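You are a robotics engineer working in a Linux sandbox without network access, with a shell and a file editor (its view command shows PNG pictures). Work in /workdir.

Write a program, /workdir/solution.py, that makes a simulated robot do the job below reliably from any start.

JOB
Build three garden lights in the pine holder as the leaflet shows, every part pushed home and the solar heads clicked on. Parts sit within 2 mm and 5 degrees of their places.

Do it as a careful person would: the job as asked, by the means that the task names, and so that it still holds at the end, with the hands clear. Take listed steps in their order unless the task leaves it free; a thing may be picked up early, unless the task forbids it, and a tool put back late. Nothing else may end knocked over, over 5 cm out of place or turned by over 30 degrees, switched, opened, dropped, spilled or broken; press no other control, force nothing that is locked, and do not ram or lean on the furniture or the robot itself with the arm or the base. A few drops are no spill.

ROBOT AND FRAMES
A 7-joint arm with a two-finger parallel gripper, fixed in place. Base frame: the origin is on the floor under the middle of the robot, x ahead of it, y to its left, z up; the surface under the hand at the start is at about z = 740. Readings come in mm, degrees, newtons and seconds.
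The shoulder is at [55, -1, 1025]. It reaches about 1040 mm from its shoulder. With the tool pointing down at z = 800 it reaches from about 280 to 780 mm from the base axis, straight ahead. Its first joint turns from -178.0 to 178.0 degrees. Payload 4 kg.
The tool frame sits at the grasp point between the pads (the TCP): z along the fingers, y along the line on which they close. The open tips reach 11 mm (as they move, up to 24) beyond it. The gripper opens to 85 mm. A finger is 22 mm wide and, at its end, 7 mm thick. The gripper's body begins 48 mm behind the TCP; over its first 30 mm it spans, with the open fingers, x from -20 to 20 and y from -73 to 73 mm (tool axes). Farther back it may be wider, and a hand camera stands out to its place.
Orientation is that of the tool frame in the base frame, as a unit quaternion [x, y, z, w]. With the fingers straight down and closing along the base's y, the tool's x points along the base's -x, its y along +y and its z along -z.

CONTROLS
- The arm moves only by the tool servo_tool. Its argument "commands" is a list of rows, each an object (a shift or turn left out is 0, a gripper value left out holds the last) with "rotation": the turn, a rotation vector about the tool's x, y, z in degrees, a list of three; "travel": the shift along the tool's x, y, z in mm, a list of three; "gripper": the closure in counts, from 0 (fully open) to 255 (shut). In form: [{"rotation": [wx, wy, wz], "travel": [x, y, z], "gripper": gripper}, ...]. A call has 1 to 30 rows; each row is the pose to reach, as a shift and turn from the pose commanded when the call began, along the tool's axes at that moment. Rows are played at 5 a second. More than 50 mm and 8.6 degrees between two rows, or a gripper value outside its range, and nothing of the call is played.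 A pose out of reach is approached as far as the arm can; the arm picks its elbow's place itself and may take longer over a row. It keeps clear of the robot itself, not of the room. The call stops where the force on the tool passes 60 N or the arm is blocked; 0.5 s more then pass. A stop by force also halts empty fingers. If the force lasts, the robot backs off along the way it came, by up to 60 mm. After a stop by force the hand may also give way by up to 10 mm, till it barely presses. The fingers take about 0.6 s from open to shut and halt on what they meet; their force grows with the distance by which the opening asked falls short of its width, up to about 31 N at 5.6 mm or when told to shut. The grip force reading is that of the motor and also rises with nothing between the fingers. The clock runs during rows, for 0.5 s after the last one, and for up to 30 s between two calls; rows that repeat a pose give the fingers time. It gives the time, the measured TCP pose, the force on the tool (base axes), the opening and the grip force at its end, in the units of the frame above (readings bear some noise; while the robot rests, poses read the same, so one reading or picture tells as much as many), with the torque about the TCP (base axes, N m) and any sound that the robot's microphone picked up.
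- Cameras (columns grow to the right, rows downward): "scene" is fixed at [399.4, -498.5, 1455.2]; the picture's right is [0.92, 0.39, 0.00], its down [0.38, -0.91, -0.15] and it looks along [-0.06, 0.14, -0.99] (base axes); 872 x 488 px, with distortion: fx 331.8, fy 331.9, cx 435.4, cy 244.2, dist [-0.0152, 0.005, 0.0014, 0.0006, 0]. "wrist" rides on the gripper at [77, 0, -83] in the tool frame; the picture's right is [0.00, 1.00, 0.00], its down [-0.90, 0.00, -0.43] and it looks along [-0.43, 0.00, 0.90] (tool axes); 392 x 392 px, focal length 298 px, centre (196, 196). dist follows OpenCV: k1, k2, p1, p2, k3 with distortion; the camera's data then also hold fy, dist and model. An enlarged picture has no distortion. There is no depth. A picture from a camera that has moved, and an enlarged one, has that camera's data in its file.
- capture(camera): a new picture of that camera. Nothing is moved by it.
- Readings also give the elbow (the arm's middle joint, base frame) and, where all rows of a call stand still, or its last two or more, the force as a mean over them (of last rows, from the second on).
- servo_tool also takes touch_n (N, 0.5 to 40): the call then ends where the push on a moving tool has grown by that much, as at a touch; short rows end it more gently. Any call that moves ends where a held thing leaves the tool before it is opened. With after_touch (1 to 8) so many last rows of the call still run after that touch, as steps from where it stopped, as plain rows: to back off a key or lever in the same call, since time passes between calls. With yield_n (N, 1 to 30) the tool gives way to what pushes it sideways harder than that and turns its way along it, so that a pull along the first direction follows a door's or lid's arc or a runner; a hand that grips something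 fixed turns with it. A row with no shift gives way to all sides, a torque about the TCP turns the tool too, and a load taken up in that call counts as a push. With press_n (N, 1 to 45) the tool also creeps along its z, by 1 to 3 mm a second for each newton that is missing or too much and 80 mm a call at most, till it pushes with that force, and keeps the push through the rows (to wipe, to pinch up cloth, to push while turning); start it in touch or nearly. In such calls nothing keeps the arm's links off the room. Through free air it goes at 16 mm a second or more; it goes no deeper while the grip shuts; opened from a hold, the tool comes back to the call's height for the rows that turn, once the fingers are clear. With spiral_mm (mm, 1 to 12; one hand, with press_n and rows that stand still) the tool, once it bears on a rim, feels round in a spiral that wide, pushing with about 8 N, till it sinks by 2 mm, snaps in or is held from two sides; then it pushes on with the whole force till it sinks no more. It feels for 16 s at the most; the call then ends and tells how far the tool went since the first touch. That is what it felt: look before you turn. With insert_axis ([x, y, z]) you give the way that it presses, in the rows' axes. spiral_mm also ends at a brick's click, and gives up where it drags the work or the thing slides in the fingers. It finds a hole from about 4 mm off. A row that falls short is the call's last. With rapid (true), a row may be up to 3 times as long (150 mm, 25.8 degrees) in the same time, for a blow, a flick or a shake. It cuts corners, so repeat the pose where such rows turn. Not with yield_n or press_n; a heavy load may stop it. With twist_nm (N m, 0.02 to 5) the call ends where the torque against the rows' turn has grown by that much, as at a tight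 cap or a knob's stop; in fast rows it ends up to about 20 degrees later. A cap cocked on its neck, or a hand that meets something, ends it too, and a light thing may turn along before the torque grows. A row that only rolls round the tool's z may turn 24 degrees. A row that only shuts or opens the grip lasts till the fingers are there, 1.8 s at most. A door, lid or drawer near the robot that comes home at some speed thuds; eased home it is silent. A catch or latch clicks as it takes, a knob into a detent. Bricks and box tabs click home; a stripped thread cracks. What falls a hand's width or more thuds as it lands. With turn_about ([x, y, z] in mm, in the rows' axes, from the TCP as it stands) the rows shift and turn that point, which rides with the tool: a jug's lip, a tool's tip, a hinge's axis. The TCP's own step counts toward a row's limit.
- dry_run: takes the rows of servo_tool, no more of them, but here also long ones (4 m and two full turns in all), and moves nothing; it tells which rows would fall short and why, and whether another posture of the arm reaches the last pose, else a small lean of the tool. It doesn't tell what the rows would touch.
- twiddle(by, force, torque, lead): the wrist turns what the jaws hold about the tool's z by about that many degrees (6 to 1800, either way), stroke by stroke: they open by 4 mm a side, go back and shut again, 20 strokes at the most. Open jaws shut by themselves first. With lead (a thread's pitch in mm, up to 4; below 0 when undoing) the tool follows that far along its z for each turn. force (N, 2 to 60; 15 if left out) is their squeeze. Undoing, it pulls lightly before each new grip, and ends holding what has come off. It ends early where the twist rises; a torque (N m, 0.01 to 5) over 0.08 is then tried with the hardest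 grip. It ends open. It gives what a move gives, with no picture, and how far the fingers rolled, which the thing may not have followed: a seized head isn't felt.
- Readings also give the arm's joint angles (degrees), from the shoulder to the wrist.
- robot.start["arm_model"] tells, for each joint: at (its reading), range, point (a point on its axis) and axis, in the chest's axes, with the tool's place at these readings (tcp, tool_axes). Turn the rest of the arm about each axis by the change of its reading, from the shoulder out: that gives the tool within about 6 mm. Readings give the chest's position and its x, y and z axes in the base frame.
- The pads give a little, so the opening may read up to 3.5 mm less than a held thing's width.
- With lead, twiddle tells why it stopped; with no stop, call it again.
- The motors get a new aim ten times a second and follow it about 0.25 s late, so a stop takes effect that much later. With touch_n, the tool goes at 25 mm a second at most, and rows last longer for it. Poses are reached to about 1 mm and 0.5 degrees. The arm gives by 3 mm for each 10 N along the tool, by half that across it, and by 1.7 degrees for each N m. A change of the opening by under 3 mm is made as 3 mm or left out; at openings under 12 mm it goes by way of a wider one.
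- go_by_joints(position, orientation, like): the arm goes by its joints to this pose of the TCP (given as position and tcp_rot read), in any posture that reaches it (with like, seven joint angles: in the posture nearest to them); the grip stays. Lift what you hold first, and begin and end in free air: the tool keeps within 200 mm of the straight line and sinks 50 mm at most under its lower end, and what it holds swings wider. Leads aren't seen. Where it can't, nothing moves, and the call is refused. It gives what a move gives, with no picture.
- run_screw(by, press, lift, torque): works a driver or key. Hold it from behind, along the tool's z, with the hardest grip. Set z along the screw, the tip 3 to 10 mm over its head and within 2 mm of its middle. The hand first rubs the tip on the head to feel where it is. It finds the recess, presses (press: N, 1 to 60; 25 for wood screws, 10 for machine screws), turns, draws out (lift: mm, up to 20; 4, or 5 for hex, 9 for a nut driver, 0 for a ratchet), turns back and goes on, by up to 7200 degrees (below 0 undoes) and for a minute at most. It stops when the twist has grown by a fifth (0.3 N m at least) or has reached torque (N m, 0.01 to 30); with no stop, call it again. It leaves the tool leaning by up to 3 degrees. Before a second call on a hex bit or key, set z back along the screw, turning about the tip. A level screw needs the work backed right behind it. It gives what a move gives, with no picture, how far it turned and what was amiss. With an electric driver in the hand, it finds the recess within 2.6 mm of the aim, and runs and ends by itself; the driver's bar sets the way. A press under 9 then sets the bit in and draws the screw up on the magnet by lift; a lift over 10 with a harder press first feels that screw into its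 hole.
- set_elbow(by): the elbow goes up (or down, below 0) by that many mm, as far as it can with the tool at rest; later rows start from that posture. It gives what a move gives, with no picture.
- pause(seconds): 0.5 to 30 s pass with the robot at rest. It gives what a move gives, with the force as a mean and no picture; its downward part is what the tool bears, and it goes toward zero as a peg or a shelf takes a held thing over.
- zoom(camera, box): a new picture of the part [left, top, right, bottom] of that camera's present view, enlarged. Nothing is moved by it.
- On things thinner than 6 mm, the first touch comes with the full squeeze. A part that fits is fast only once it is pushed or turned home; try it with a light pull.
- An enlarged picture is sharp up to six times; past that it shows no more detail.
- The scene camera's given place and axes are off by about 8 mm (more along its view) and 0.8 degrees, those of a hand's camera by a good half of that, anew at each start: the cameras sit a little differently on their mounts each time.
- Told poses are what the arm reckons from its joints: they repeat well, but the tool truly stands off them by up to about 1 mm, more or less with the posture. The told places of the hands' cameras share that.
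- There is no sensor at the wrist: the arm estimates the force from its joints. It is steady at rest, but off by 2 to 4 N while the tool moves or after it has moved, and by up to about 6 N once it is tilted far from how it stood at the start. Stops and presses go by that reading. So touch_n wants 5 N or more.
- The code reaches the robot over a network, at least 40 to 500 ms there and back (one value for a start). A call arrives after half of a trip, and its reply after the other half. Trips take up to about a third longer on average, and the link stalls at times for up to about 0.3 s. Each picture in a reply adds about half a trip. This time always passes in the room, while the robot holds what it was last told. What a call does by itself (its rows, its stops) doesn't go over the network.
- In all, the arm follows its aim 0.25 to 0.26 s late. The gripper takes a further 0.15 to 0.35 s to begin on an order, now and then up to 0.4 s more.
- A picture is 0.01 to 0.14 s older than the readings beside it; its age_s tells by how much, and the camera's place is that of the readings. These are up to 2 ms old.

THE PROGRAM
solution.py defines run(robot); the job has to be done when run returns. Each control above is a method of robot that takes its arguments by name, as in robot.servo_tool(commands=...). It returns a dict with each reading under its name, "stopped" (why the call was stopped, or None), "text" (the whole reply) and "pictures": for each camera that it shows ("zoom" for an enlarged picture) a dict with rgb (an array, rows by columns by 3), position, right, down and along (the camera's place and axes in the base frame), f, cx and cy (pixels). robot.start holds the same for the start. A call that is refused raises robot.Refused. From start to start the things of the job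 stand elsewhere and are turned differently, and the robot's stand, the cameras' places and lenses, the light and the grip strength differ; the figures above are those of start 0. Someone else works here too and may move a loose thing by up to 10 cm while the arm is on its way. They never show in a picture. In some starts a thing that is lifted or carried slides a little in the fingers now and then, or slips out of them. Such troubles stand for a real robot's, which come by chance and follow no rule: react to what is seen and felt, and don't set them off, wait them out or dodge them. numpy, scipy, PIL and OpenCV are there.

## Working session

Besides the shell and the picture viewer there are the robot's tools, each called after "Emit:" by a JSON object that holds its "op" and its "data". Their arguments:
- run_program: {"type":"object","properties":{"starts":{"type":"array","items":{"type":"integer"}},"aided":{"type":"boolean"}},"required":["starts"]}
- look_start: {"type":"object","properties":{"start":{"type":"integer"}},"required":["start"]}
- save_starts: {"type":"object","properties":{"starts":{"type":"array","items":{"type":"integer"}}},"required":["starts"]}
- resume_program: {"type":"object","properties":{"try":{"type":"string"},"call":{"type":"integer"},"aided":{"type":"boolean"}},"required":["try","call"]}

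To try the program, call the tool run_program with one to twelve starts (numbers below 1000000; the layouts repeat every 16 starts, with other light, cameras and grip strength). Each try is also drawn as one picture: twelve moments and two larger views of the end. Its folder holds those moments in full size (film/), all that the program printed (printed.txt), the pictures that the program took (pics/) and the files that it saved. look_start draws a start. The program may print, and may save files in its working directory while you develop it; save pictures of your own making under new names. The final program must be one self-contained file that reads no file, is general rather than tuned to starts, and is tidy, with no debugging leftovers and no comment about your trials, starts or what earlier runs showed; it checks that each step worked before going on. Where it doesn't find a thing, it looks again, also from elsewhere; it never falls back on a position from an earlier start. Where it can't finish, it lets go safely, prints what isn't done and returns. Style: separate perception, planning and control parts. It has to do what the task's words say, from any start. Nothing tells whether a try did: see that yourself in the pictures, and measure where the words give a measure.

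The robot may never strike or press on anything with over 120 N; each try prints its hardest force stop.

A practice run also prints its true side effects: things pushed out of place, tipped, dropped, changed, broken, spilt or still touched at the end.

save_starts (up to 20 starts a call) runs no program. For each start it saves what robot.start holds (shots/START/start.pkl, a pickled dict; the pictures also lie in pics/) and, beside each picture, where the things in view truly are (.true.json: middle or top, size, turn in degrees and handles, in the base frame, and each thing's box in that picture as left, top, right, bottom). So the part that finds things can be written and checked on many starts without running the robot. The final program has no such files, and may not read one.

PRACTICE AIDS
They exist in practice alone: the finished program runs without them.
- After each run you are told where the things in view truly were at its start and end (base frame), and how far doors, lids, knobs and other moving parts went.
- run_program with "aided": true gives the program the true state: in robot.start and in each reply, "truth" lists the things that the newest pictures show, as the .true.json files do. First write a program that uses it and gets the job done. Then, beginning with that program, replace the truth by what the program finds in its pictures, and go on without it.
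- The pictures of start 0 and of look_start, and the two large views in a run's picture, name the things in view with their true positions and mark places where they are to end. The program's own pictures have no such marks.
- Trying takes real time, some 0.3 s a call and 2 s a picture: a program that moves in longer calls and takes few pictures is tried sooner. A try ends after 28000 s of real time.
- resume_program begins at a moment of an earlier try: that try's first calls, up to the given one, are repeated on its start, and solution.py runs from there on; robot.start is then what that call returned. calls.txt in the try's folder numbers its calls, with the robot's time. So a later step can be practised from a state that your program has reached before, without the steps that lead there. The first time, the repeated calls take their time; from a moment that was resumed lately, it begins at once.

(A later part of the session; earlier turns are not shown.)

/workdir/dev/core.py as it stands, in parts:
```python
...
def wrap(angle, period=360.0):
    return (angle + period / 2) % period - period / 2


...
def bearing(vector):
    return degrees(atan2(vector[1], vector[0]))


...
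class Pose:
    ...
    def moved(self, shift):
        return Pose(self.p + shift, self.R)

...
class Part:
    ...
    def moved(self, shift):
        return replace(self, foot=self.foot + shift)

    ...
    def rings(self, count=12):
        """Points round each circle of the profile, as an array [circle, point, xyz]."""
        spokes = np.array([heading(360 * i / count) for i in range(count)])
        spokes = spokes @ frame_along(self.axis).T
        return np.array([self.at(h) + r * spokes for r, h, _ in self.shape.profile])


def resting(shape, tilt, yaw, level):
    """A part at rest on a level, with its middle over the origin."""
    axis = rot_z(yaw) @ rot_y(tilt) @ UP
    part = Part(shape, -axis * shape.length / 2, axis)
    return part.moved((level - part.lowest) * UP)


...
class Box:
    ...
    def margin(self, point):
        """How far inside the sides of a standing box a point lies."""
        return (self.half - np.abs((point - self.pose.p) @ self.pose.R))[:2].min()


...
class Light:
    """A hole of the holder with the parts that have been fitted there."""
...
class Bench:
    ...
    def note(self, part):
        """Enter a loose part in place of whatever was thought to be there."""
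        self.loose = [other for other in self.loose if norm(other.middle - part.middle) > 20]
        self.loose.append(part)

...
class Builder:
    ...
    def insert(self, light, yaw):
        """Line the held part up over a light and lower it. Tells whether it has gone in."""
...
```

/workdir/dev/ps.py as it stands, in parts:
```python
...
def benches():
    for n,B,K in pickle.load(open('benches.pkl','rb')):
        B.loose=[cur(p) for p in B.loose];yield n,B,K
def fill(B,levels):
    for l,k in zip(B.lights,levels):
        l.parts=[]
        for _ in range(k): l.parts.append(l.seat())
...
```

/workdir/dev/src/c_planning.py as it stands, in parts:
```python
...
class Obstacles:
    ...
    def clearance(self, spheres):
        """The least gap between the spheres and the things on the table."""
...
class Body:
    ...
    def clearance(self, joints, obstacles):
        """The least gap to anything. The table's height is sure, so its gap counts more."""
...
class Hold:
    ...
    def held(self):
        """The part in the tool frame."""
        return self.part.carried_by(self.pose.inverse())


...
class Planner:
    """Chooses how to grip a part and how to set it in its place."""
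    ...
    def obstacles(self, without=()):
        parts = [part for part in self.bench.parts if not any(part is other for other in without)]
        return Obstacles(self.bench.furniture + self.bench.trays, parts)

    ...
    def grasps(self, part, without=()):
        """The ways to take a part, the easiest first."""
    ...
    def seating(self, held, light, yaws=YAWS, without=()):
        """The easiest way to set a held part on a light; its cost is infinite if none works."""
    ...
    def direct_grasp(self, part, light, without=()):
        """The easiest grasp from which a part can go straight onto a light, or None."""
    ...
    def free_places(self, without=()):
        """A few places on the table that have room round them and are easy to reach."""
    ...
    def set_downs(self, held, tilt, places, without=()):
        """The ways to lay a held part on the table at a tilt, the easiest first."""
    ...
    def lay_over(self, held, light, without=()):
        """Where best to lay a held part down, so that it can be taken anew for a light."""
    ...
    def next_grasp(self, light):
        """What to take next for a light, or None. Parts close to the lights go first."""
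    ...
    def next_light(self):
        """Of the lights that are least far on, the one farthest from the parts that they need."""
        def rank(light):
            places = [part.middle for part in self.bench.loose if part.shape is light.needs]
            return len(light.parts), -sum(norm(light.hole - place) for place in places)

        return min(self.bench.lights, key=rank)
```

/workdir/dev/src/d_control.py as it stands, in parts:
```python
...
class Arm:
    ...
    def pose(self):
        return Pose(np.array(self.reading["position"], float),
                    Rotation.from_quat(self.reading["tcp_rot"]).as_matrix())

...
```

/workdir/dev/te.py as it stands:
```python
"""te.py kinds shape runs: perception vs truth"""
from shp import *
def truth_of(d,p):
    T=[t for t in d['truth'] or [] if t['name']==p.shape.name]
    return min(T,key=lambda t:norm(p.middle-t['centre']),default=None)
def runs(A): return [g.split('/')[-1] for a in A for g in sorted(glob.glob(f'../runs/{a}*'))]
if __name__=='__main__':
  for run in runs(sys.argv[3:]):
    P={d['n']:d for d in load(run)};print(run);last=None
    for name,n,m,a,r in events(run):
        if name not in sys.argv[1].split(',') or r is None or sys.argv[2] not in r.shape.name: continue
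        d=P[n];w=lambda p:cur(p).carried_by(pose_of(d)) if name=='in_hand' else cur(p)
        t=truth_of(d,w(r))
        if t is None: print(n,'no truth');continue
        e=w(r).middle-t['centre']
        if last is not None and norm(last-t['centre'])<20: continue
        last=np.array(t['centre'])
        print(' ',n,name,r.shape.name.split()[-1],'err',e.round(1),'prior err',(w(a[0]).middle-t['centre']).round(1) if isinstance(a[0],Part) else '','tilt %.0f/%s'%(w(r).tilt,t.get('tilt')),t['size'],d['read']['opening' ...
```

```bash
cd /workdir/dev; sed -n 401,740p src/b_perception.py; cat ps.py ps2.py ps2.sh sm.sh ln.sh ed.py
```

```text
        border.append(view.on_level(pixels_of(paper & grown(colours.table, 2)), TABLE_Z))
    points = np.vstack(border) - shoulder
    if len(points) < 200:
        return []
    lines = []
    for yaw in bearing(np.median(points, axis=0)) + np.arange(-60, 60, 0.5):
        votes, bins = np.histogram(points @ heading(yaw), np.arange(400, 1200, 4.0))
        votes = votes[1:] + votes[:-1]
        lines.append((votes.max(), yaw, bins[votes.argmax() + 1]))
    votes, yaw, distance = max(lines)
    if votes < 200:
        return []
    back, along = heading(yaw), heading(yaw + 90)
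    places = np.sort(points[np.abs(points @ back - distance) < 6] @ along)
    first = np.argmax(np.searchsorted(places, places + LEAFLET_WIDTH) - np.arange(len(places)))
    foot = shoulder + distance * back + (places[first] + LEAFLET_WIDTH / 2) * along
    foot[2] = TABLE_Z
    slope = rot_z(yaw) @ rot_y(LEAFLET_LEAN)
    half = np.array([4, LEAFLET_WIDTH / 2 + 8, LEAFLET_HEIGHT / 2 + 4])
    return [Box(Pose(foot + slope[:, 2] * LEAFLET_HEIGHT / 2, slope), half),
            standing_box(foot + 135 * back, yaw, (130, LEAFLET_WIDTH + 16, 120))]


class TableMap:
    """The table from above, put together from wide views with their hidden pixels."""
    CELL, EXTENT = 4.0, 1100

    def __init__(self, views, hidden):
        steps = np.arange(-self.EXTENT, self.EXTENT, self.CELL)
        self.grid = np.stack(np.meshgrid(steps, steps, [TABLE_Z + 16]), axis=-1)[:, :, 0]
        seen, wood, table = np.zeros((3,) + self.grid.shape[:2])
        for view, mask in zip(views, hidden):
            colours, pixels = Colours(view), view.project(self.grid)
            shown = view.shows(pixels) & ~view.lookup(mask, pixels)
            seen += shown
            wood += shown & view.lookup(colours.wood & colours.within, pixels)
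            table += shown & view.lookup(colours.table, pixels)
        self.wood, self.table = wood > 0.5 * seen, table > 0

    def trays(self):
        """The low wooden things, the parts board and the dish block, as boxes."""
        boxes = []
        for cells in blobs(grown(shrunk(grown(self.wood, 1), 3), 2), 250):
            places = (cells * self.CELL - self.EXTENT).astype(np.float32)
            middle, size, yaw = cv2.minAreaRect(places)
            height = BOARD_HEIGHT if min(size) > 100 else DISH_BLOCK_HEIGHT
            boxes.append(standing_box(middle, yaw, (*np.add(size, self.CELL), height)))
        return boxes

    def inner_places(self):
        """Places on the table that lie well away from its edges."""
        inner = shrunk(ndimage.binary_fill_holes(grown(self.table, 3)), 110 / self.CELL)
        return self.grid[::6, ::6][inner[::6, ::6]] * LEVEL


# ---- Calibrating the hand camera ------------------------------------------------------

def pad_outline(eye):
    """The edges of the open fingertips that stand out against the background (tool frame)."""
    gap, tip = FULL_OPENING / 2, tip_reach(FULL_OPENING)
    edges = (((10, gap + 1, tip - 2.3), (10, gap + 6, tip - 2.3)), ((5, gap, tip), (-5, gap, tip)),
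             ((-PAD_HALF_WIDTH, gap, tip - 7), (-PAD_HALF_WIDTH, gap, tip - 27)))
    points, normals = [], []
    for side, (first, last) in product((-1, 1), edges):
        line = np.linspace(first, last, 8) * (1, side, 1)
        normal = unit(np.cross(line[-1] - line[0], line[0] - eye))
        outwards = np.sign(normal @ (line[0] - (0, side * (gap + 4), tip - 15)))
        points += list(line)
        normals += [outwards * normal] * len(line)
    return Outline(np.array(points), np.array(normals), np.zeros(len(points)))


def calibrate(pictures, holes):
    """The camera's mount and the holes, from pictures of the holder with the fingers open.

    The holes, seen from many sides, give the camera's turn; the fingertips, which are the
    same in every picture, give its place.
    """
    sightings = []
    for picture in pictures:
        view = View(picture)
        for place in holes_in(view):
            gaps = norm(holes - place, axis=1)
            if gaps.min() < 25:
                sightings.append((picture, gaps.argmin(), view.project(place)))
    if len(sightings) < 10:
        return None

    def row(values):
        return values[6:9] + np.outer([-1, 0, 1], HOLE_PITCH * heading(values[9]))

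    def misses(values, pad_pixels=None):
        gaps = [(View(picture, values[:6]).project(row(values)[index]) - pixel) / 0.4
                for picture, index, pixel in sightings]
        gaps += [values[:3] / 5, values[3:6] / 0.5, [(values[8] - HOLDER_TOP) / 1.0]]
        if pad_pixels is not None:
            shifts = View(steady, values[:6]).project(pads.points) - pad_pixels
            gaps.append(np.sum(shifts * across, axis=1) * sureness / 0.6)
        return np.concatenate(gaps)

    values = np.array([0.0] * 6 + [*holes.mean(axis=0), bearing(holes[2] - holes[0])])
    values = least_squares(misses, values, loss="soft_l1").x
    steady = dict(pictures[0], position=CAMERA.p, **dict(zip(CAMERA_AXES, CAMERA.R.T)),
                  rgb=np.median([picture["rgb"] for picture in pictures], axis=0))
    for window in (3.0, 1.5, 0.8):
        view = View(steady, values[:6])
        pads = pad_outline(view.pose.p)
        offsets, sureness = Matcher(view, np.zeros(3)).offsets(pads, window)
        across = pads.in_picture(view)[1]
        found = view.project(pads.points + offsets[:, None] * pads.normals)
        values = least_squares(misses, values, loss="soft_l1", args=(found,)).x
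    return values[:6], row(values)


# ---- The bench as it is known, and looking at it --------------------------------------

class Light:
    """A hole of the holder with the parts that have been fitted there."""

    def __init__(self, hole, parts=()):
        self.hole, self.parts = hole, list(parts)

    @property
    def needs(self):
        return STEPS[len(self.parts)] if len(self.parts) < len(STEPS) else None

    def seat(self):
        """The next part as it will sit when it is home."""
        x, y, _ = self.parts[-1].waist if self.parts else self.hole
        return Part(self.needs, np.array([x, y, self.hole[2] + self.needs.seat]), UP)


class Bench:
    """The holder with its lights, the furniture and the loose parts."""

    def __init__(self, holes):
        self.lights = [Light(hole) for hole in holes]
        self.yaw = bearing(holes[2] - holes[0])
        self.holder = standing_box(holes[1], self.yaw, HOLDER_SIZE)
        self.brackets = standing_box(holes[1], self.yaw, BRACKETS_SIZE)
        self.leaflet, self.trays, self.loose = [], [], []
        self.places = np.zeros((0, 3))

    @property
    def furniture(self):
        return [self.holder, self.brackets] + self.leaflet

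    @property
    def fitted(self):
        return [part for light in self.lights for part in light.parts]

    @property
    def parts(self):
        return self.loose + self.fitted

    def ahead(self, shape):
        """The bench as it will be when the turn of a shape has come."""
        bench = copy(self)
        bench.lights = [Light(light.hole, light.parts) for light in self.lights]
        for light in bench.lights:
            while len(light.parts) < STEPS.index(shape):
                light.parts.append(light.seat())
        return bench

    def distance_to_lights(self, place):
        return min(norm((place - light.hole)[:2]) for light in self.lights)

    def hidden_in(self, view):
        """The pixels that show the fingers, the furniture or the lights."""
        lumps = [box.corners() for box in self.furniture] + view.picture["fingers"]
        lumps += [lump for part in self.fitted for lump in part_lumps(part)]
        return view.cover(lumps, 3)

    def map_out(self, views, shoulder):
        self.leaflet = find_leaflet(views, shoulder) or self.leaflet
        table = TableMap(views, [self.hidden_in(view) for view in views])
        self.trays, self.places = table.trays(), table.inner_places()

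    def note(self, part):
        """Enter a loose part in place of whatever was thought to be there."""
        self.loose = [other for other in self.loose if norm(other.middle - part.middle) > 20]
        self.loose.append(part)

    def forget(self, part):
        self.loose = [other for other in self.loose if other is not part]

    def unexplained(self, view):
        """The pixels of a wide view that may show parts which are not known yet."""
        colours = Colours(view)
        trays = view.cover([tray.corners() for tray in self.trays])
        known = view.cover([lump for part in self.loose for lump in part_lumps(part)], 4)
        known |= grown(self.hidden_in(view), 2)
        known |= grown(trays, 5) & ~shrunk(trays, 5) & (colours.light > 0.45)
        return (colours.other | colours.glassy) & shrunk(colours.within, 3) & ~known

    def lacking(self, parts):
        """The shapes of which there are too few among some parts for all the lights."""
        shapes = [part.shape for part in parts]
        return [shape for shape in STEPS if shapes.count(shape) < len(self.lights)]

    def ways_to_rest(self, place, shapes, toppled):
        """Shape, tilt and level of parts as they are laid out, or also as they lie if toppled."""
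        trays = [tray for tray in self.trays if tray.margin(place) > -60]
        levels = [tray.top for tray in trays]
        if all(tray.margin(place) < 35 for tray in trays):
            levels.append(TABLE_Z)
        ways = [(shape, tilt, level) for shape, level in product(shapes, levels)
                for tilt in shape.rests if toppled or tilt == 0]
        if SPIKE in shapes and TABLE_Z + BOARD_HEIGHT in levels:
            ways.append((SPIKE, 90, TABLE_Z + CRADLE_HEIGHT - SPIKE.radius))
        return ways

    def has_room_for(self, part, level):
        """Whether a part can be resting on that level where it is."""
        tops = [tray.top for tray in self.trays if tray.margin(part.middle) > 0]
        beneath = max(tops, default=TABLE_Z)
        return ((level > TABLE_Z) == (beneath > TABLE_Z)
                and all(norm(part.middle - other.middle) > 20 for other in self.loose))


def identify(bench, view, place, shapes, toppled):
    """The best match for a loose part of one of the shapes at about a place in a close view."""
    matcher = Matcher(view, place, bench.hidden_in(view))
    best = Match(None, 0.0)
    for shape, tilt, level in bench.ways_to_rest(place, shapes, toppled):
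        yaws = np.arange(0, 360, 5 if shape.length > 90 else 10) if tilt % 180 else [0]
        guesses = [resting(shape, tilt, yaw, level) for yaw in yaws]
        height = (guesses[0].middle[2] + guesses[0].waist[2]) / 2
        shift = view.on_level(view.project(place), height) * LEVEL
        match = matcher.fit([guess.moved(shift) for guess in guesses], (33, 33, 0), AT_REST)
        if (match.quality > best.quality and bench.has_room_for(match.part, level)
                and matcher.shade_suits(match.part)):
            best = match
    return best


class Eyes:
    """The hand camera. It looks from wherever the arm stands."""
    SURE, LIKELY = 0.58, 0.48

    def __init__(self, robot, arm):
        self.robot, self.arm = robot, arm
        self.lens = robot.start["pictures"]["wrist"]
        self.mount = np.zeros(6)

    def _view(self, picture, in_tool=False):
        """The view of a picture, placed by the tool's reading or in the tool's own frame."""
        tool = Pose(self.arm.pose.p, View(picture).pose.R @ CAMERA.R.T)
        return View(self._mounted(picture, ORIGIN if in_tool else tool), self.mount)

    def _mounted(self, picture, tool):
        return dict(picture, position=tool.apply(CAMERA.p),
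                    fingers=finger_lumps(tool, self.arm.opening),
                    **dict(zip(CAMERA_AXES, (tool.R @ CAMERA.R).T)))

    def wide(self):
        self.arm.settle()
        return self._view(self.robot.capture(camera="wrist")["pictures"]["wrist"])

    def close_up(self, place, reach, in_tool=False):
        """An enlarged view that reaches so far round a place."""
        self.arm.settle()
        view = View(self._mounted(self.lens, ORIGIN if in_tool else self.arm.pose), self.mount)
        side = int(np.clip(2 * reach * view.scale(place), view.size[0] / 6, view.size.min()))
        left, top = np.clip(view.project(place) - side / 2, 0, view.size - side).astype(int)
        box = [int(left), int(top), int(left + side), int(top + side)]
        return self._view(self.robot.zoom(camera="wrist", box=box)["pictures"]["zoom"], in_tool)

    def scan(self, bench, view):
        """Enter the new parts in the present wide view. Gives the doubtful close views and places."""
        left, doubtful = bench.unexplained(view), []
        scale = float(view.scale(view.on_level(view.centre, TABLE_Z + 30)))
        window = disc(min(32 * scale, 60)).astype(np.float32)
        for _ in range(16):
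            area = cv2.filter2D(left.astype(np.float32), -1, window,
                                borderType=cv2.BORDER_CONSTANT) / scale ** 2
            _, most, _, pixel = cv2.minMaxLoc(cv2.GaussianBlur(area, (0, 0), 6 * scale))
            if most < 200:
                break
            place = view.on_level(np.array(pixel), TABLE_Z + 30)
            close = self.close_up(place, 85)
            match = identify(bench, close, place, bench.lacking(bench.fitted), toppled=False)
            if match.quality > self.SURE:
                bench.note(match.part)
                left &= ~view.cover(part_lumps(match.part), 4)
            else:
                doubtful.append((close, place))
                left &= cv2.circle(np.ones(left.shape, np.uint8), pixel, int(30 * scale), 0, -1) > 0
        return doubtful

    def puzzle_out(self, bench, doubtful):
        """Enter the missing parts that doubtful views show, however they lie; the surest first."""
        matches = [identify(bench, view, place, bench.lacking(bench.parts), toppled=True)
                   for view, place in doubtful
                   if all(norm((place - part.middle)[:2]) > 25 for part in bench.loose)]
        for match in sorted(matches, key=lambda match: -match.quality):
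            if (match.quality > self.LIKELY and match.part.shape in bench.lacking(bench.parts)
                    and all(norm(match.part.middle - part.middle) > 35 for part in bench.loose)):
                bench.note(match.part)

    def locate(self, part):
        """A loose part again, if it is still close to its place; else None."""
        view = self.close_up(part.middle, max(part.shape.length / 2, part.shape.radius) + 25)
        matcher = Matcher(view, part.middle, view.cover(view.picture["fingers"], 3))
        turns = (-6, -3, 0, 3, 6) if 5 < part.tilt < 175 else (0,)
        match = matcher.fit([part.turned(turn * UP) for turn in turns], (4, 4, 0), AT_REST)
        return match.part if match.quality > 0.4 else None

    def find_near(self, bench, part):
        """A part of the same shape near the place of one that has been lost, or None."""
        match = identify(bench, self.close_up(part.middle, 85), part.middle, [part.shape], True)
        return match.part if match.quality > self.LIKELY else None

    def in_hand(self, held):
        """The held part as it now sits in the fingers or None, and the view (tool frame)."""
        view = self.close_up(held.at(0.6 * held.shape.length), 55, in_tool=True)
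        matcher = Matcher(view, held.waist, view.cover(view.picture["fingers"], 3))
        lifted = replace(held.shape, rims=held.shape.rims + held.shape.lifted_rims)
        match = matcher.follow_slide(replace(held, shape=lifted))
        return replace(match.part, shape=held.shape) if match.quality > 0.35 else None, view

    def on_light(self, light):
        """The part that a light needs next, if it is on it, home or not; else None."""
        seat = light.seat()
        shape = seat.shape
        view = self.close_up(seat.at(shape.grip_height + 5), 55)
        matcher = Matcher(view, seat.waist, view.cover(view.picture["fingers"], 3),
                          above=seat.foot[2] + shape.buried)
        sway = 0.5 + 0.008 * (seat.waist[2] - light.hole[2])
        guesses = [seat.moved(lift * UP) for lift in np.arange(0, shape.overlap + 2, 2.0)]
        match = matcher.fit(guesses, (5.5, 5.5, 0), (sway, sway, 3, 0.3, 0.3, 0.3))
        return match.part if match.quality > 0.45 else None
"""offline: worst-case graspability of each part"""
from sv import *
import time,dbg
def benches():
    for n,B,K in pickle.load(open('benches.pkl','rb')):
        B.loose=[cur(p) for p in B.loose];yield n,B,K
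def fill(B,levels):
    for l,k in zip(B.lights,levels):
        l.parts=[]
        for _ in range(k): l.parts.append(l.seat())
if __name__=='__main__':
  for n,B,K in benches():
    if len(sys.argv)>1 and str(n) not in sys.argv[1:]: continue
    P=Planner(K,B);out=[]
    for i,shape in enumerate(STEPS):
        for p in [p for p in B.loose if p.shape is shape]:
            cs=[];gs=[]
            if min(norm((p.middle-l.hole)[:2]) for l in B.lights)>110: continue
            for lv in ((0,0,0),(i,i,i),(i+1,)*3):
                fill(B,lv);g=P.grasps(p);cs.append(round(g[0].cost) if g else 999);gs.append(dbg.fmt(g[0].pose).split(']')[1] if g else '')
            if max(cs)>15: out.append(f'{shape.name.split()[-1]}{((p.middle-B.holder.pose.p)@B.holder.pose.R)[:2].round().astype(int).tolist()} r{norm(p.middle[:2]-K.shoulder[:2]):.0f} t{p.tilt:.0f} {cs} {gs[1:]}')
    print(n,f'holder r{norm(B.holder.pose.p[:2]-K.shoulder[:2]):.0f} a{wrap(B.yaw-bearing(B.holder.pose.p-K.shoulder)):.0f}','; '.join(out),flush=True)
"""offline: the whole sequence"""
from ps import *
for n,B,K in benches():
    if len(sys.argv)>1 and str(n) not in sys.argv[1:]: continue
    P=Planner(K,B);out=[];t0=time.time();q=K.nearest_joints(Pose(np.array([*B.holder.pose.p[:2],1170]),tool_axes(bearing(B.holder.pose.p-K.shoulder),30)));mg=99
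    def go(goal,op,held=None):
        global q,mg
        body=Body(K,op,held);ob=P.obstacles();t=time.time();r=plan_route(q,goal,body,ob)
        if time.time()-t>1.2: out.append(f'(t{time.time()-t:.0f})')
        if r is None:
            out.append('NOROUTE');st=K.forward(q);print(dbg.fmt(st),dbg.fmt(goal),held is not None,[round(body.clearance(K.nearest_joints(st.moved(h*UP)),ob)) for h in range(-80,240,20)],round(body.clearance(K.nearest_joints(goal),ob)));return
        r=[q]+r;mg=min(mg,min(body.clearance(j,ob) for a,b in zip(r,r[1:]) for j in np.linspace(a,b,8)));q=r[-1]
    for _ in range(22):
        light=P.next_light()
        if light.needs is None: break
        g=P.next_grasp(light)
        if g is None: out.append('NONE');break
        s=g.part.shape;go(P.over(g.pose),s.free_opening);B.forget(g.part)
        se=P.seating(g.held,light) if s is light.needs else None
        if se is None or se.cost==np.inf:
            h=P.lay_over(g.held,light);out.append(f'[lay {s.name[-4:]} g{g.cost:.0f} {dbg.fmt(h)}]');go(P.over(h.pose),s.width,g.held);B.note(h.part)
        else:
            out.append(f'{g.cost:.0f}/{se.cost:.0f}');go(pose_for(g.held,light.seat().moved((s.overlap+21)*UP),yaw_of(se.pose)),s.width,g.held);light.parts.append(light.seat());q=K.nearest_joints(se.pose.moved(80*UP))
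    print(n,*out,f'gap{mg:.0f} {time.time()-t0:.0f}s',flush=True)
export OMP_NUM_THREADS=1 OPENBLAS_NUM_THREADS=1; python3 ps2.py 0 1 2 3 4 5 6 7 > /tmp/p1.txt 2>&1 & python3 ps2.py 8 9 10 11 12 13 14 15 > /tmp/p2.txt 2>&1; wait; cat /tmp/p1.txt /tmp/p2.txt
# sm.sh runprefix: summary of runs
for d in /workdir/runs/$1*/; do echo "== $(basename $d) parts $(grep -c 'on_light.*-> <' $d/log.txt) snaps $(grep -c snap $d/log.txt) $(grep END $d/log.txt)"; grep -n '!!\|>> push_home\|>> lay_over\|thud\|Error\|out of reach' $d/log.txt | sed -E 's/<light[^>]*>//; s/ F \[.*q \[[^]]*\]//' | cut -c1-${2:-170}; done
# ln.sh run from to : condensed raw lines
sed -n "$2,$3p" /workdir/runs/$1/log.txt | grep -v 'pause\|^>> choose' | sed -E 's/<light[^>]*>//; s/servo_ comma=/r/; s/ t [0-9.]+ \[/ [/; s/ g [0-9.]+ q/ q/; s/(in_hand) <[^>]*> ->/\1/; s/, /,/g; s/ +/ /g' | cut -c1-${4:-150}
def sub(p,*pairs):
    s=open(p).read()
    for a,b in pairs:
        assert s.count(a)==1,(p,a,s.count(a))
        s=s.replace(a,b)
    open(p,'w').write(s)
def between(p,a,b,new):
    s=open(p).read();i=s.index(a);j=s.index(b,i) if b else len(s)
    open(p,'w').write(s[:i]+new+s[j:])
A,B,C,D,E=['/workdir/dev/src/'+n+'.py' for n in 'a_geometry b_perception c_planning d_control e_job'.split()]
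```

```bash
cd /workdir/dev; nproc; cat sv.py | head -30; cat rec.py; cat > dr.py <<'EOF'
"""offline: planning after a part has come to rest at a random place"""
from ps import *
import copy as cp
def cases(count):
    rng=np.random.default_rng(1);BS=list(benches())
    for c in range(count):
        n,B0,K=BS[c%16];B=cp.copy(B0);B.lights=[Light(l.hole) for l in B0.lights]
        i=rng.integers(5);shape=STEPS[i];k=rng.integers(3)
        same=[p for p in B0.loose if p.shape is shape];org=same[rng.integers(3)]
        lv=[i+1]*3;lv[k]=i;fill(B,lv)
        B.loose=[p for p in B0.loose if STEPS.index(p.shape)>i]
        ob=Planner(K,B).obstacles()
        while True:
            u=max(0,rng.uniform(-.3,.9));xy=(org.middle*(1-u)+B.lights[k].hole*u+rng.normal(0,50,3))*LEVEL
            tops=[t.top for t in B.trays if t.margin(xy)>15];level=max(tops,default=TABLE_Z)
            tl=[t for t in shape.rests if t>0 or shape in(LENS,HEAD)]
            p=resting(shape,tl[rng.integers(len(tl))],rng.uniform(0,360),level).moved(xy)
            r=p.rings(16);pts=np.concatenate([r[1:]*s+r[:-1]*(1-s) for s in np.linspace(0,1,6)]).reshape(-1,3)
            if ob.clearance(np.column_stack([pts,0*pts[:,0]]))>-.01: break
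        B.loose.append(p);yield c,n,B,K,p
def solve(B,K,p):
    P=Planner(K,B);out=[];light=P.next_light();need=light.needs
    for _ in range(7):
        g=P.next_grasp(light)
        if g is None: return False,out
        s=g.part.shape;B.loose=[o for o in B.loose if norm(o.middle-g.part.middle)>1]
        se=P.seating(g.held,light) if s is need else None
        if se is None or se.cost==np.inf:
            h=P.lay_over(g.held,light);out.append(f'[{s.name[-4:]} g{g.cost:.0f} l{h.cost:.0f} t{h.part.tilt:.0f}]')
            if h.cost==np.inf: return False,out
            B.note(h.part)
        else: return True,out+[f'{g.cost:.0f}/{se.cost:.0f}']
    return False,out
if __name__=='__main__':
    sel=eval(sys.argv[1])
    for c,n,B,K,p in cases(max(sel)+1):
        if c not in sel: continue
        h=((p.middle-B.holder.pose.p)@B.holder.pose.R)[:2].round().astype(int).tolist()
        nb=min([norm((o.middle-p.middle)[:2]) for o in B.loose if o is not p],default=999)
        tr=max(t.margin(p.middle) for t in B.trays);ng=len(Planner(K,B).grasps(p))
        t=time.process_time();ok,out=solve(B,K,p)
        print(c,'ok' if ok else 'FAIL',f'L{n}',p.shape.name[-4:],f't{p.tilt:.0f} r{norm((p.middle-K.shoulder)[:2]):.0f} a{wrap(bearing(p.axis)-bearing(p.middle-K.shoulder)):.0f} h{h} ah{wrap(bearing(p.axis)-B.yaw):.0f} nb{nb:.0f} tray{tr:.0f} ng{ng}',*out,f'{time.process_time()-t:.0f}s',flush=True)
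EOF
cat > dr.sh <<'EOF'
export OMP_NUM_THREADS=1 OPENBLAS_NUM_THREADS=1; python3 dr.py "list($1)[0::2]" > /tmp/d1.txt 2>&1 & python3 dr.py "list($1)[1::2]" > /tmp/d2.txt 2>&1; wait; sort -n /tmp/d1.txt /tmp/d2.txt > /tmp/d.txt; grep -c ' ok ' /tmp/d.txt; grep -v ' ok ' /tmp/d.txt
EOF
time sh dr.sh "range(160)"
```

```text
2
"""survey results vs truth"""
from te import *
def bench(run):
    B,K=pickle.load(open(f'../runs/{run}/bench.pkl','rb'));B.loose=[cur(p) for p in B.loose];return B,K
if __name__=='__main__':
  for run in runs(sys.argv[1:]):
    B,K=bench(run);T={}
    for d in load(run):
        for t in d['truth'] or []:
            if t['name'] in SH: T[t['name'],tuple(np.round(np.array(t['centre'])/1))]=t
    miss=[k for k in T if not any(p.shape.name==k[0] and norm(p.middle-k[1])<3 for p in B.loose)]
    extra=[(p.shape.name,p.middle,p.tilt) for p in B.loose if not any(p.shape.name==k[0] and norm(p.middle-k[1])<3 for k in T)]
    print(run,len(B.loose),miss,extra,[(2*t.half[:2]).round().astype(int).tolist() for t in B.trays],len(B.leaflet),len(B.places))
"""dev proxy: logs calls, keeps pictures with truth"""
import pickle,time,numpy as np,cv2
class Rec:
    def __init__(s,robot):
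        s.r=robot;s.start=robot.start;s.Refused=robot.Refused;s.f=open('log.txt','w');s.n=0;s.last=robot.start;s.pf=open('pics.pkl','wb');s.t0=time.time();s.truth=robot.start.get('truth');s.tag=''
    def say(s,*a): print(*a,file=s.f,flush=True)
    def __getattr__(s,name):
        def call(**k):
            s.n+=1
            kk={a:(len(b) if a=='commands' else np.round(b,2).tolist() if isinstance(b,(list,float)) else b) for a,b in k.items()}
            try: r=getattr(s.r,name)(**k)
            except s.r.Refused as e: s.say(f'#{s.n}',name,kk,'REFUSED',e);raise
            if 'position' in r:
                s.last=r
                ex={a:b for a,b in r.items() if a not in('text','truth','pictures','elbow','chest position','chest axes',"joints allow a turn about the tool's z of",'time_s','position','tcp_rot','ft_force','mean force','moment','opening','gripper_force','joint angles','stopped') and not a.startswith('stopped in')}
                s.say(f'#{s.n}',name[:6],*[f'{a[:5]}={b}' for a,b in kk.items() if a not in('position','orientation','like')],'t',r['time_s'],r['position'],'F',r['ft_force'],'o',r['opening'],'g',r['gripper_force'],'q',[int(round(x)) for x in r['joint angles']],(r['stopped'] or '')[:60],ex or '')
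            for cam,c in r.get('pictures',{}).items():
                s.truth=r.get('truth');c['n']=s.n
                d=dict(c);d['rgb']=cv2.imencode('.png',c['rgb'])[1];d.update(n=s.n,cam=cam,tag=s.tag,truth=r.get('truth'),read={a:s.last[a] for a in('position','tcp_rot','opening','joint angles')})
                pickle.dump(d,s.pf);s.pf.flush()
            return r
        return call
def load(run):
    L=[]
    with open(f'/workdir/runs/{run}/pics.pkl','rb') as f:
        while True:
            try: d=pickle.load(f)
            except EOFError: return L
            d['rgb']=cv2.imdecode(d['rgb'],1);L.append(d)
120
2 FAIL L2 base t114 r644 a115 h[-162, -54] ah-3 nb241 tray-42 ng0 0s
6 FAIL L6 head t180 r645 a148 h[539, -150] ah-172 nb999 tray-168 ng175 22s
11 FAIL L11 lens t180 r499 a-138 h[-422, 76] ah99 nb162 tray-96 ng0 0s
12 FAIL L12 lens t180 r585 a-80 h[157, 69] ah-6 nb205 tray-49 ng0 0s
14 FAIL L14 lens t180 r496 a-160 h[-187, 50] ah89 nb150 tray-163 ng0 0s
19 FAIL L3 stem t90 r639 a88 h[67, 68] ah169 nb72 tray-138 ng0 0s
20 FAIL L4 head t180 r598 a-122 h[442, -169] ah-81 nb999 tray-189 ng188 23s
23 FAIL L7 lens t180 r503 a-153 h[184, -230] ah-103 nb151 tray-246 ng0 0s
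27 FAIL L11 stem t90 r620 a-15 h[209, -11] ah-70 nb245 tray-35 ng0 0s
29 FAIL L13 pike t84 r467 a57 h[275, 65] ah-16 nb69 tray24 ng0 0s
33 FAIL L1 head t180 r541 a63 h[318, -80] ah116 nb999 tray-101 ng191 21s
35 FAIL L3 head t180 r776 a-14 h[501, -8] ah31 nb999 tray-66 ng47 17s
49 FAIL L1 head t180 r688 a51 h[491, -39] ah95 nb999 tray-59 ng150 21s
58 FAIL L10 lens t180 r548 a118 h[-390, 162] ah-18 nb168 tray-182 ng0 0s
59 FAIL L11 lens t180 r607 a-62 h[-526, 18] ah169 nb279 tray-91 ng0 0s
62 FAIL L14 pike t101 r640 a129 h[304, -47] ah69 nb35 tray38 ng0 0s
64 FAIL L0 stem t90 r534 a170 h[229, 46] ah94 nb105 tray-31 ng0 0s
72 FAIL L8 lens t180 r635 a100 h[-47, -66] ah2 nb196 tray-156 ng0 0s
74 FAIL L10 lens t180 r587 a129 h[-251, 15] ah14 nb111 tray-36 ng0 0s
76 FAIL L12 lens t180 r439 a-84 h[300, -174] ah-37 nb170 tray-194 ng0 0s
80 FAIL L0 head t180 r564 a-33 h[-249, 114] ah-160 nb999 tray-202 ng186 26s
81 FAIL L1 head t180 r590 a77 h[358, -49] ah128 nb999 tray-70 ng192 27s
86 FAIL L6 head t180 r532 a94 h[168, -46] ah170 nb999 tray-64 ng14 14s
88 FAIL L8 pike t84 r515 a-21 h[359, 156] ah-74 nb142 tray-14 ng0 0s
89 FAIL L9 pike t101 r700 a33 h[391, -13] ah-22 nb45 tray74 ng0 0s
97 FAIL L1 lens t180 r472 a73 h[179, -79] ah140 nb105 tray-99 ng0 0s
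99 FAIL L3 base t60 r650 a-78 h[169, 53] ah-7 nb109 tray-36 ng0 1s
101 FAIL L5 head t180 r573 a60 h[-364, 149] ah-76 nb999 tray-170 ng192 26s
108 FAIL L12 lens t180 r484 a-22 h[282, -102] ah33 nb150 tray-121 ng0 0s
113 FAIL L1 head t180 r492 a0 h[164, -52] ah70 nb999 tray-72 ng17 28s
120 FAIL L8 stem t90 r644 a-134 h[86, -80] ah140 nb122 tray-111 ng0 0s
123 FAIL L11 head t90 r531 a-7 h[-184, -36] ah-101 nb999 tray-55 ng0 0s
124 FAIL L12 lens t180 r604 a135 h[434, -74] ah179 nb107 tray-93 ng0 0s
129 FAIL L1 stem t90 r672 a-129 h[-282, 101] ah-15 nb274 tray-28 ng0 1s
135 FAIL L7 pike t101 r571 a-98 h[-81, -45] ah-14 nb147 tray-111 ng0 [base g52 l27 t60] 5s
140 FAIL L12 pike t101 r558 a93 h[-175, 36] ah-158 nb101 tray-61 ng0 0s
141 FAIL L13 head t180 r703 a14 h[-58, -161] ah-92 nb999 tray-147 ng115 18s
152 FAIL L8 head t180 r565 a-71 h[-295, 109] ah163 nb999 tray-85 ng190 27s
153 FAIL L9 lens t180 r689 a7 h[-450, 34] ah-123 nb207 tray-52 ng0 0s
157 FAIL L13 lens t180 r455 a-70 h[51, 66] ah-172 nb212 tray-199 ng0 0s
real	3m46.535s
user	7m14.980s
sys	0m0.343s
```

```bash
cd /workdir/runs; for d in 01[789]* 02*; do grep -n '!!\|thud' $d/log.txt | sed -E 's/<light[^>]*>//; s/ F \[.*q \[[^]]*\]//' | cut -c1-140 | head -3 | sed "s/^/$d /"; done; cd ../dev; cat > /tmp/t.py <<'EOF'
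import sys;sys.path.insert(0,'/workdir/dev')
from dr import *
for c,n,B,K,p in cases(21): pass
P=Planner(K,B);light=P.next_light()
seen=set()
for g in P.grasps(p):
    key=tuple(g.held.axis.round(2))
    if key in seen: continue
    seen.add(key)
    sd=P.set_downs(g.held,90,P.free_places([p]),[p])
    print(dbg.fmt(g.pose),key,len(sd),dbg.fmt(sd[0]) if sd else '', len(P.grasps(sd[0].part,[p])) if sd else '', P.direct_grasp(sd[0].part,light,[p]) if sd else '')
EOF
python3 /tmp/t.py
```

```text
017_start34 353:!! fetch the reflector base is not where it was
017_start45 163:!! fetch the ground spike is not where it was
017_start46 115:!! fetch the ground spike is not between the fingers
017_start46 170:!! finish the ground spike is not on the light
017_start46 226:!! finish the ground spike is not on the light
018_start48 632:!! fetch the arm could not rise
018_start48 717:!! fetch the solar head is not between the fingers
018_start54 633:!! fetch the ribbed lens is not between the fingers
018_start56 725:!! fetch the fingers met something beside the solar head
018_start56 860:#739 go_by_ t 1019.6 [-30.5, -735.2, 1019.7] the held thing left the tool; the commanded pose is now the  {'heard': 'thud'}
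018_start56 861:!! insert the arm was stopped on its way
019_start64 401:!! fetch the reflector base is not where it was
019_start64 471:!! fetch no reflector base can be taken
019_start64 486:!! fetch no reflector base can be taken
019_start65 417:!! fetch the reflector base is not where it was
019_start66 296:!! fetch the steel stem is not where it was
019_start66 454:!! fetch the fingers met something beside the steel stem
019_start66 568:!! fetch the fingers met something beside the steel stem
019_start69 212:#192 go_by_ t 302.4 [646.8, -72.2, 998.0] the held thing left the tool; the commanded pose is now the  {'heard': 'thud'}
019_start69 213:!! insert the arm was stopped on its way
019_start69 333:!! fetch no steel stem can be taken
019_start70 369:!! fetch the arm could not rise
019_start71 681:!! fetch the ribbed lens is not between the fingers
019_start72 825:!! fetch the solar head is not between the fingers
<[656.5 -38.9 762.5] yaw0 lean0> (np.float64(-0.0), np.float64(0.0), np.float64(1.0)) 0   
<[656.6 -38.9 763.6] yaw0 lean-7> (np.float64(0.12), np.float64(0.0), np.float64(0.99)) 0   
<[656.5 -38.9 763.6] yaw0 lean7> (np.float64(-0.12), np.float64(0.0), np.float64(0.99)) 0   
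<[656.9 -38.9 764.5] yaw0 lean-14> (np.float64(0.24), np.float64(0.0), np.float64(0.97)) 0   
<[656.2 -38.9 764.5] yaw0 lean14> (np.float64(-0.24), np.float64(0.0), np.float64(0.97)) 0   
<[657.2 -39.3 765.1] yaw-30 lean-21> (np.float64(0.36), np.float64(0.0), np.float64(0.93)) 0   
<[655.8 -38.7 765.1] yaw-15 lean21> (np.float64(-0.36), np.float64(0.0), np.float64(0.93)) 0   
<[655.3 -36.8 765.3] yaw-60 lean28> (np.float64(-0.47), np.float64(0.0), np.float64(0.88)) 0   
<[655.3 -34.5 765.2] yaw-75 lean35> (np.float64(-0.57), np.float64(0.0), np.float64(0.82)) 0   grep: 020_start66/log.txt: No such file or directory
```

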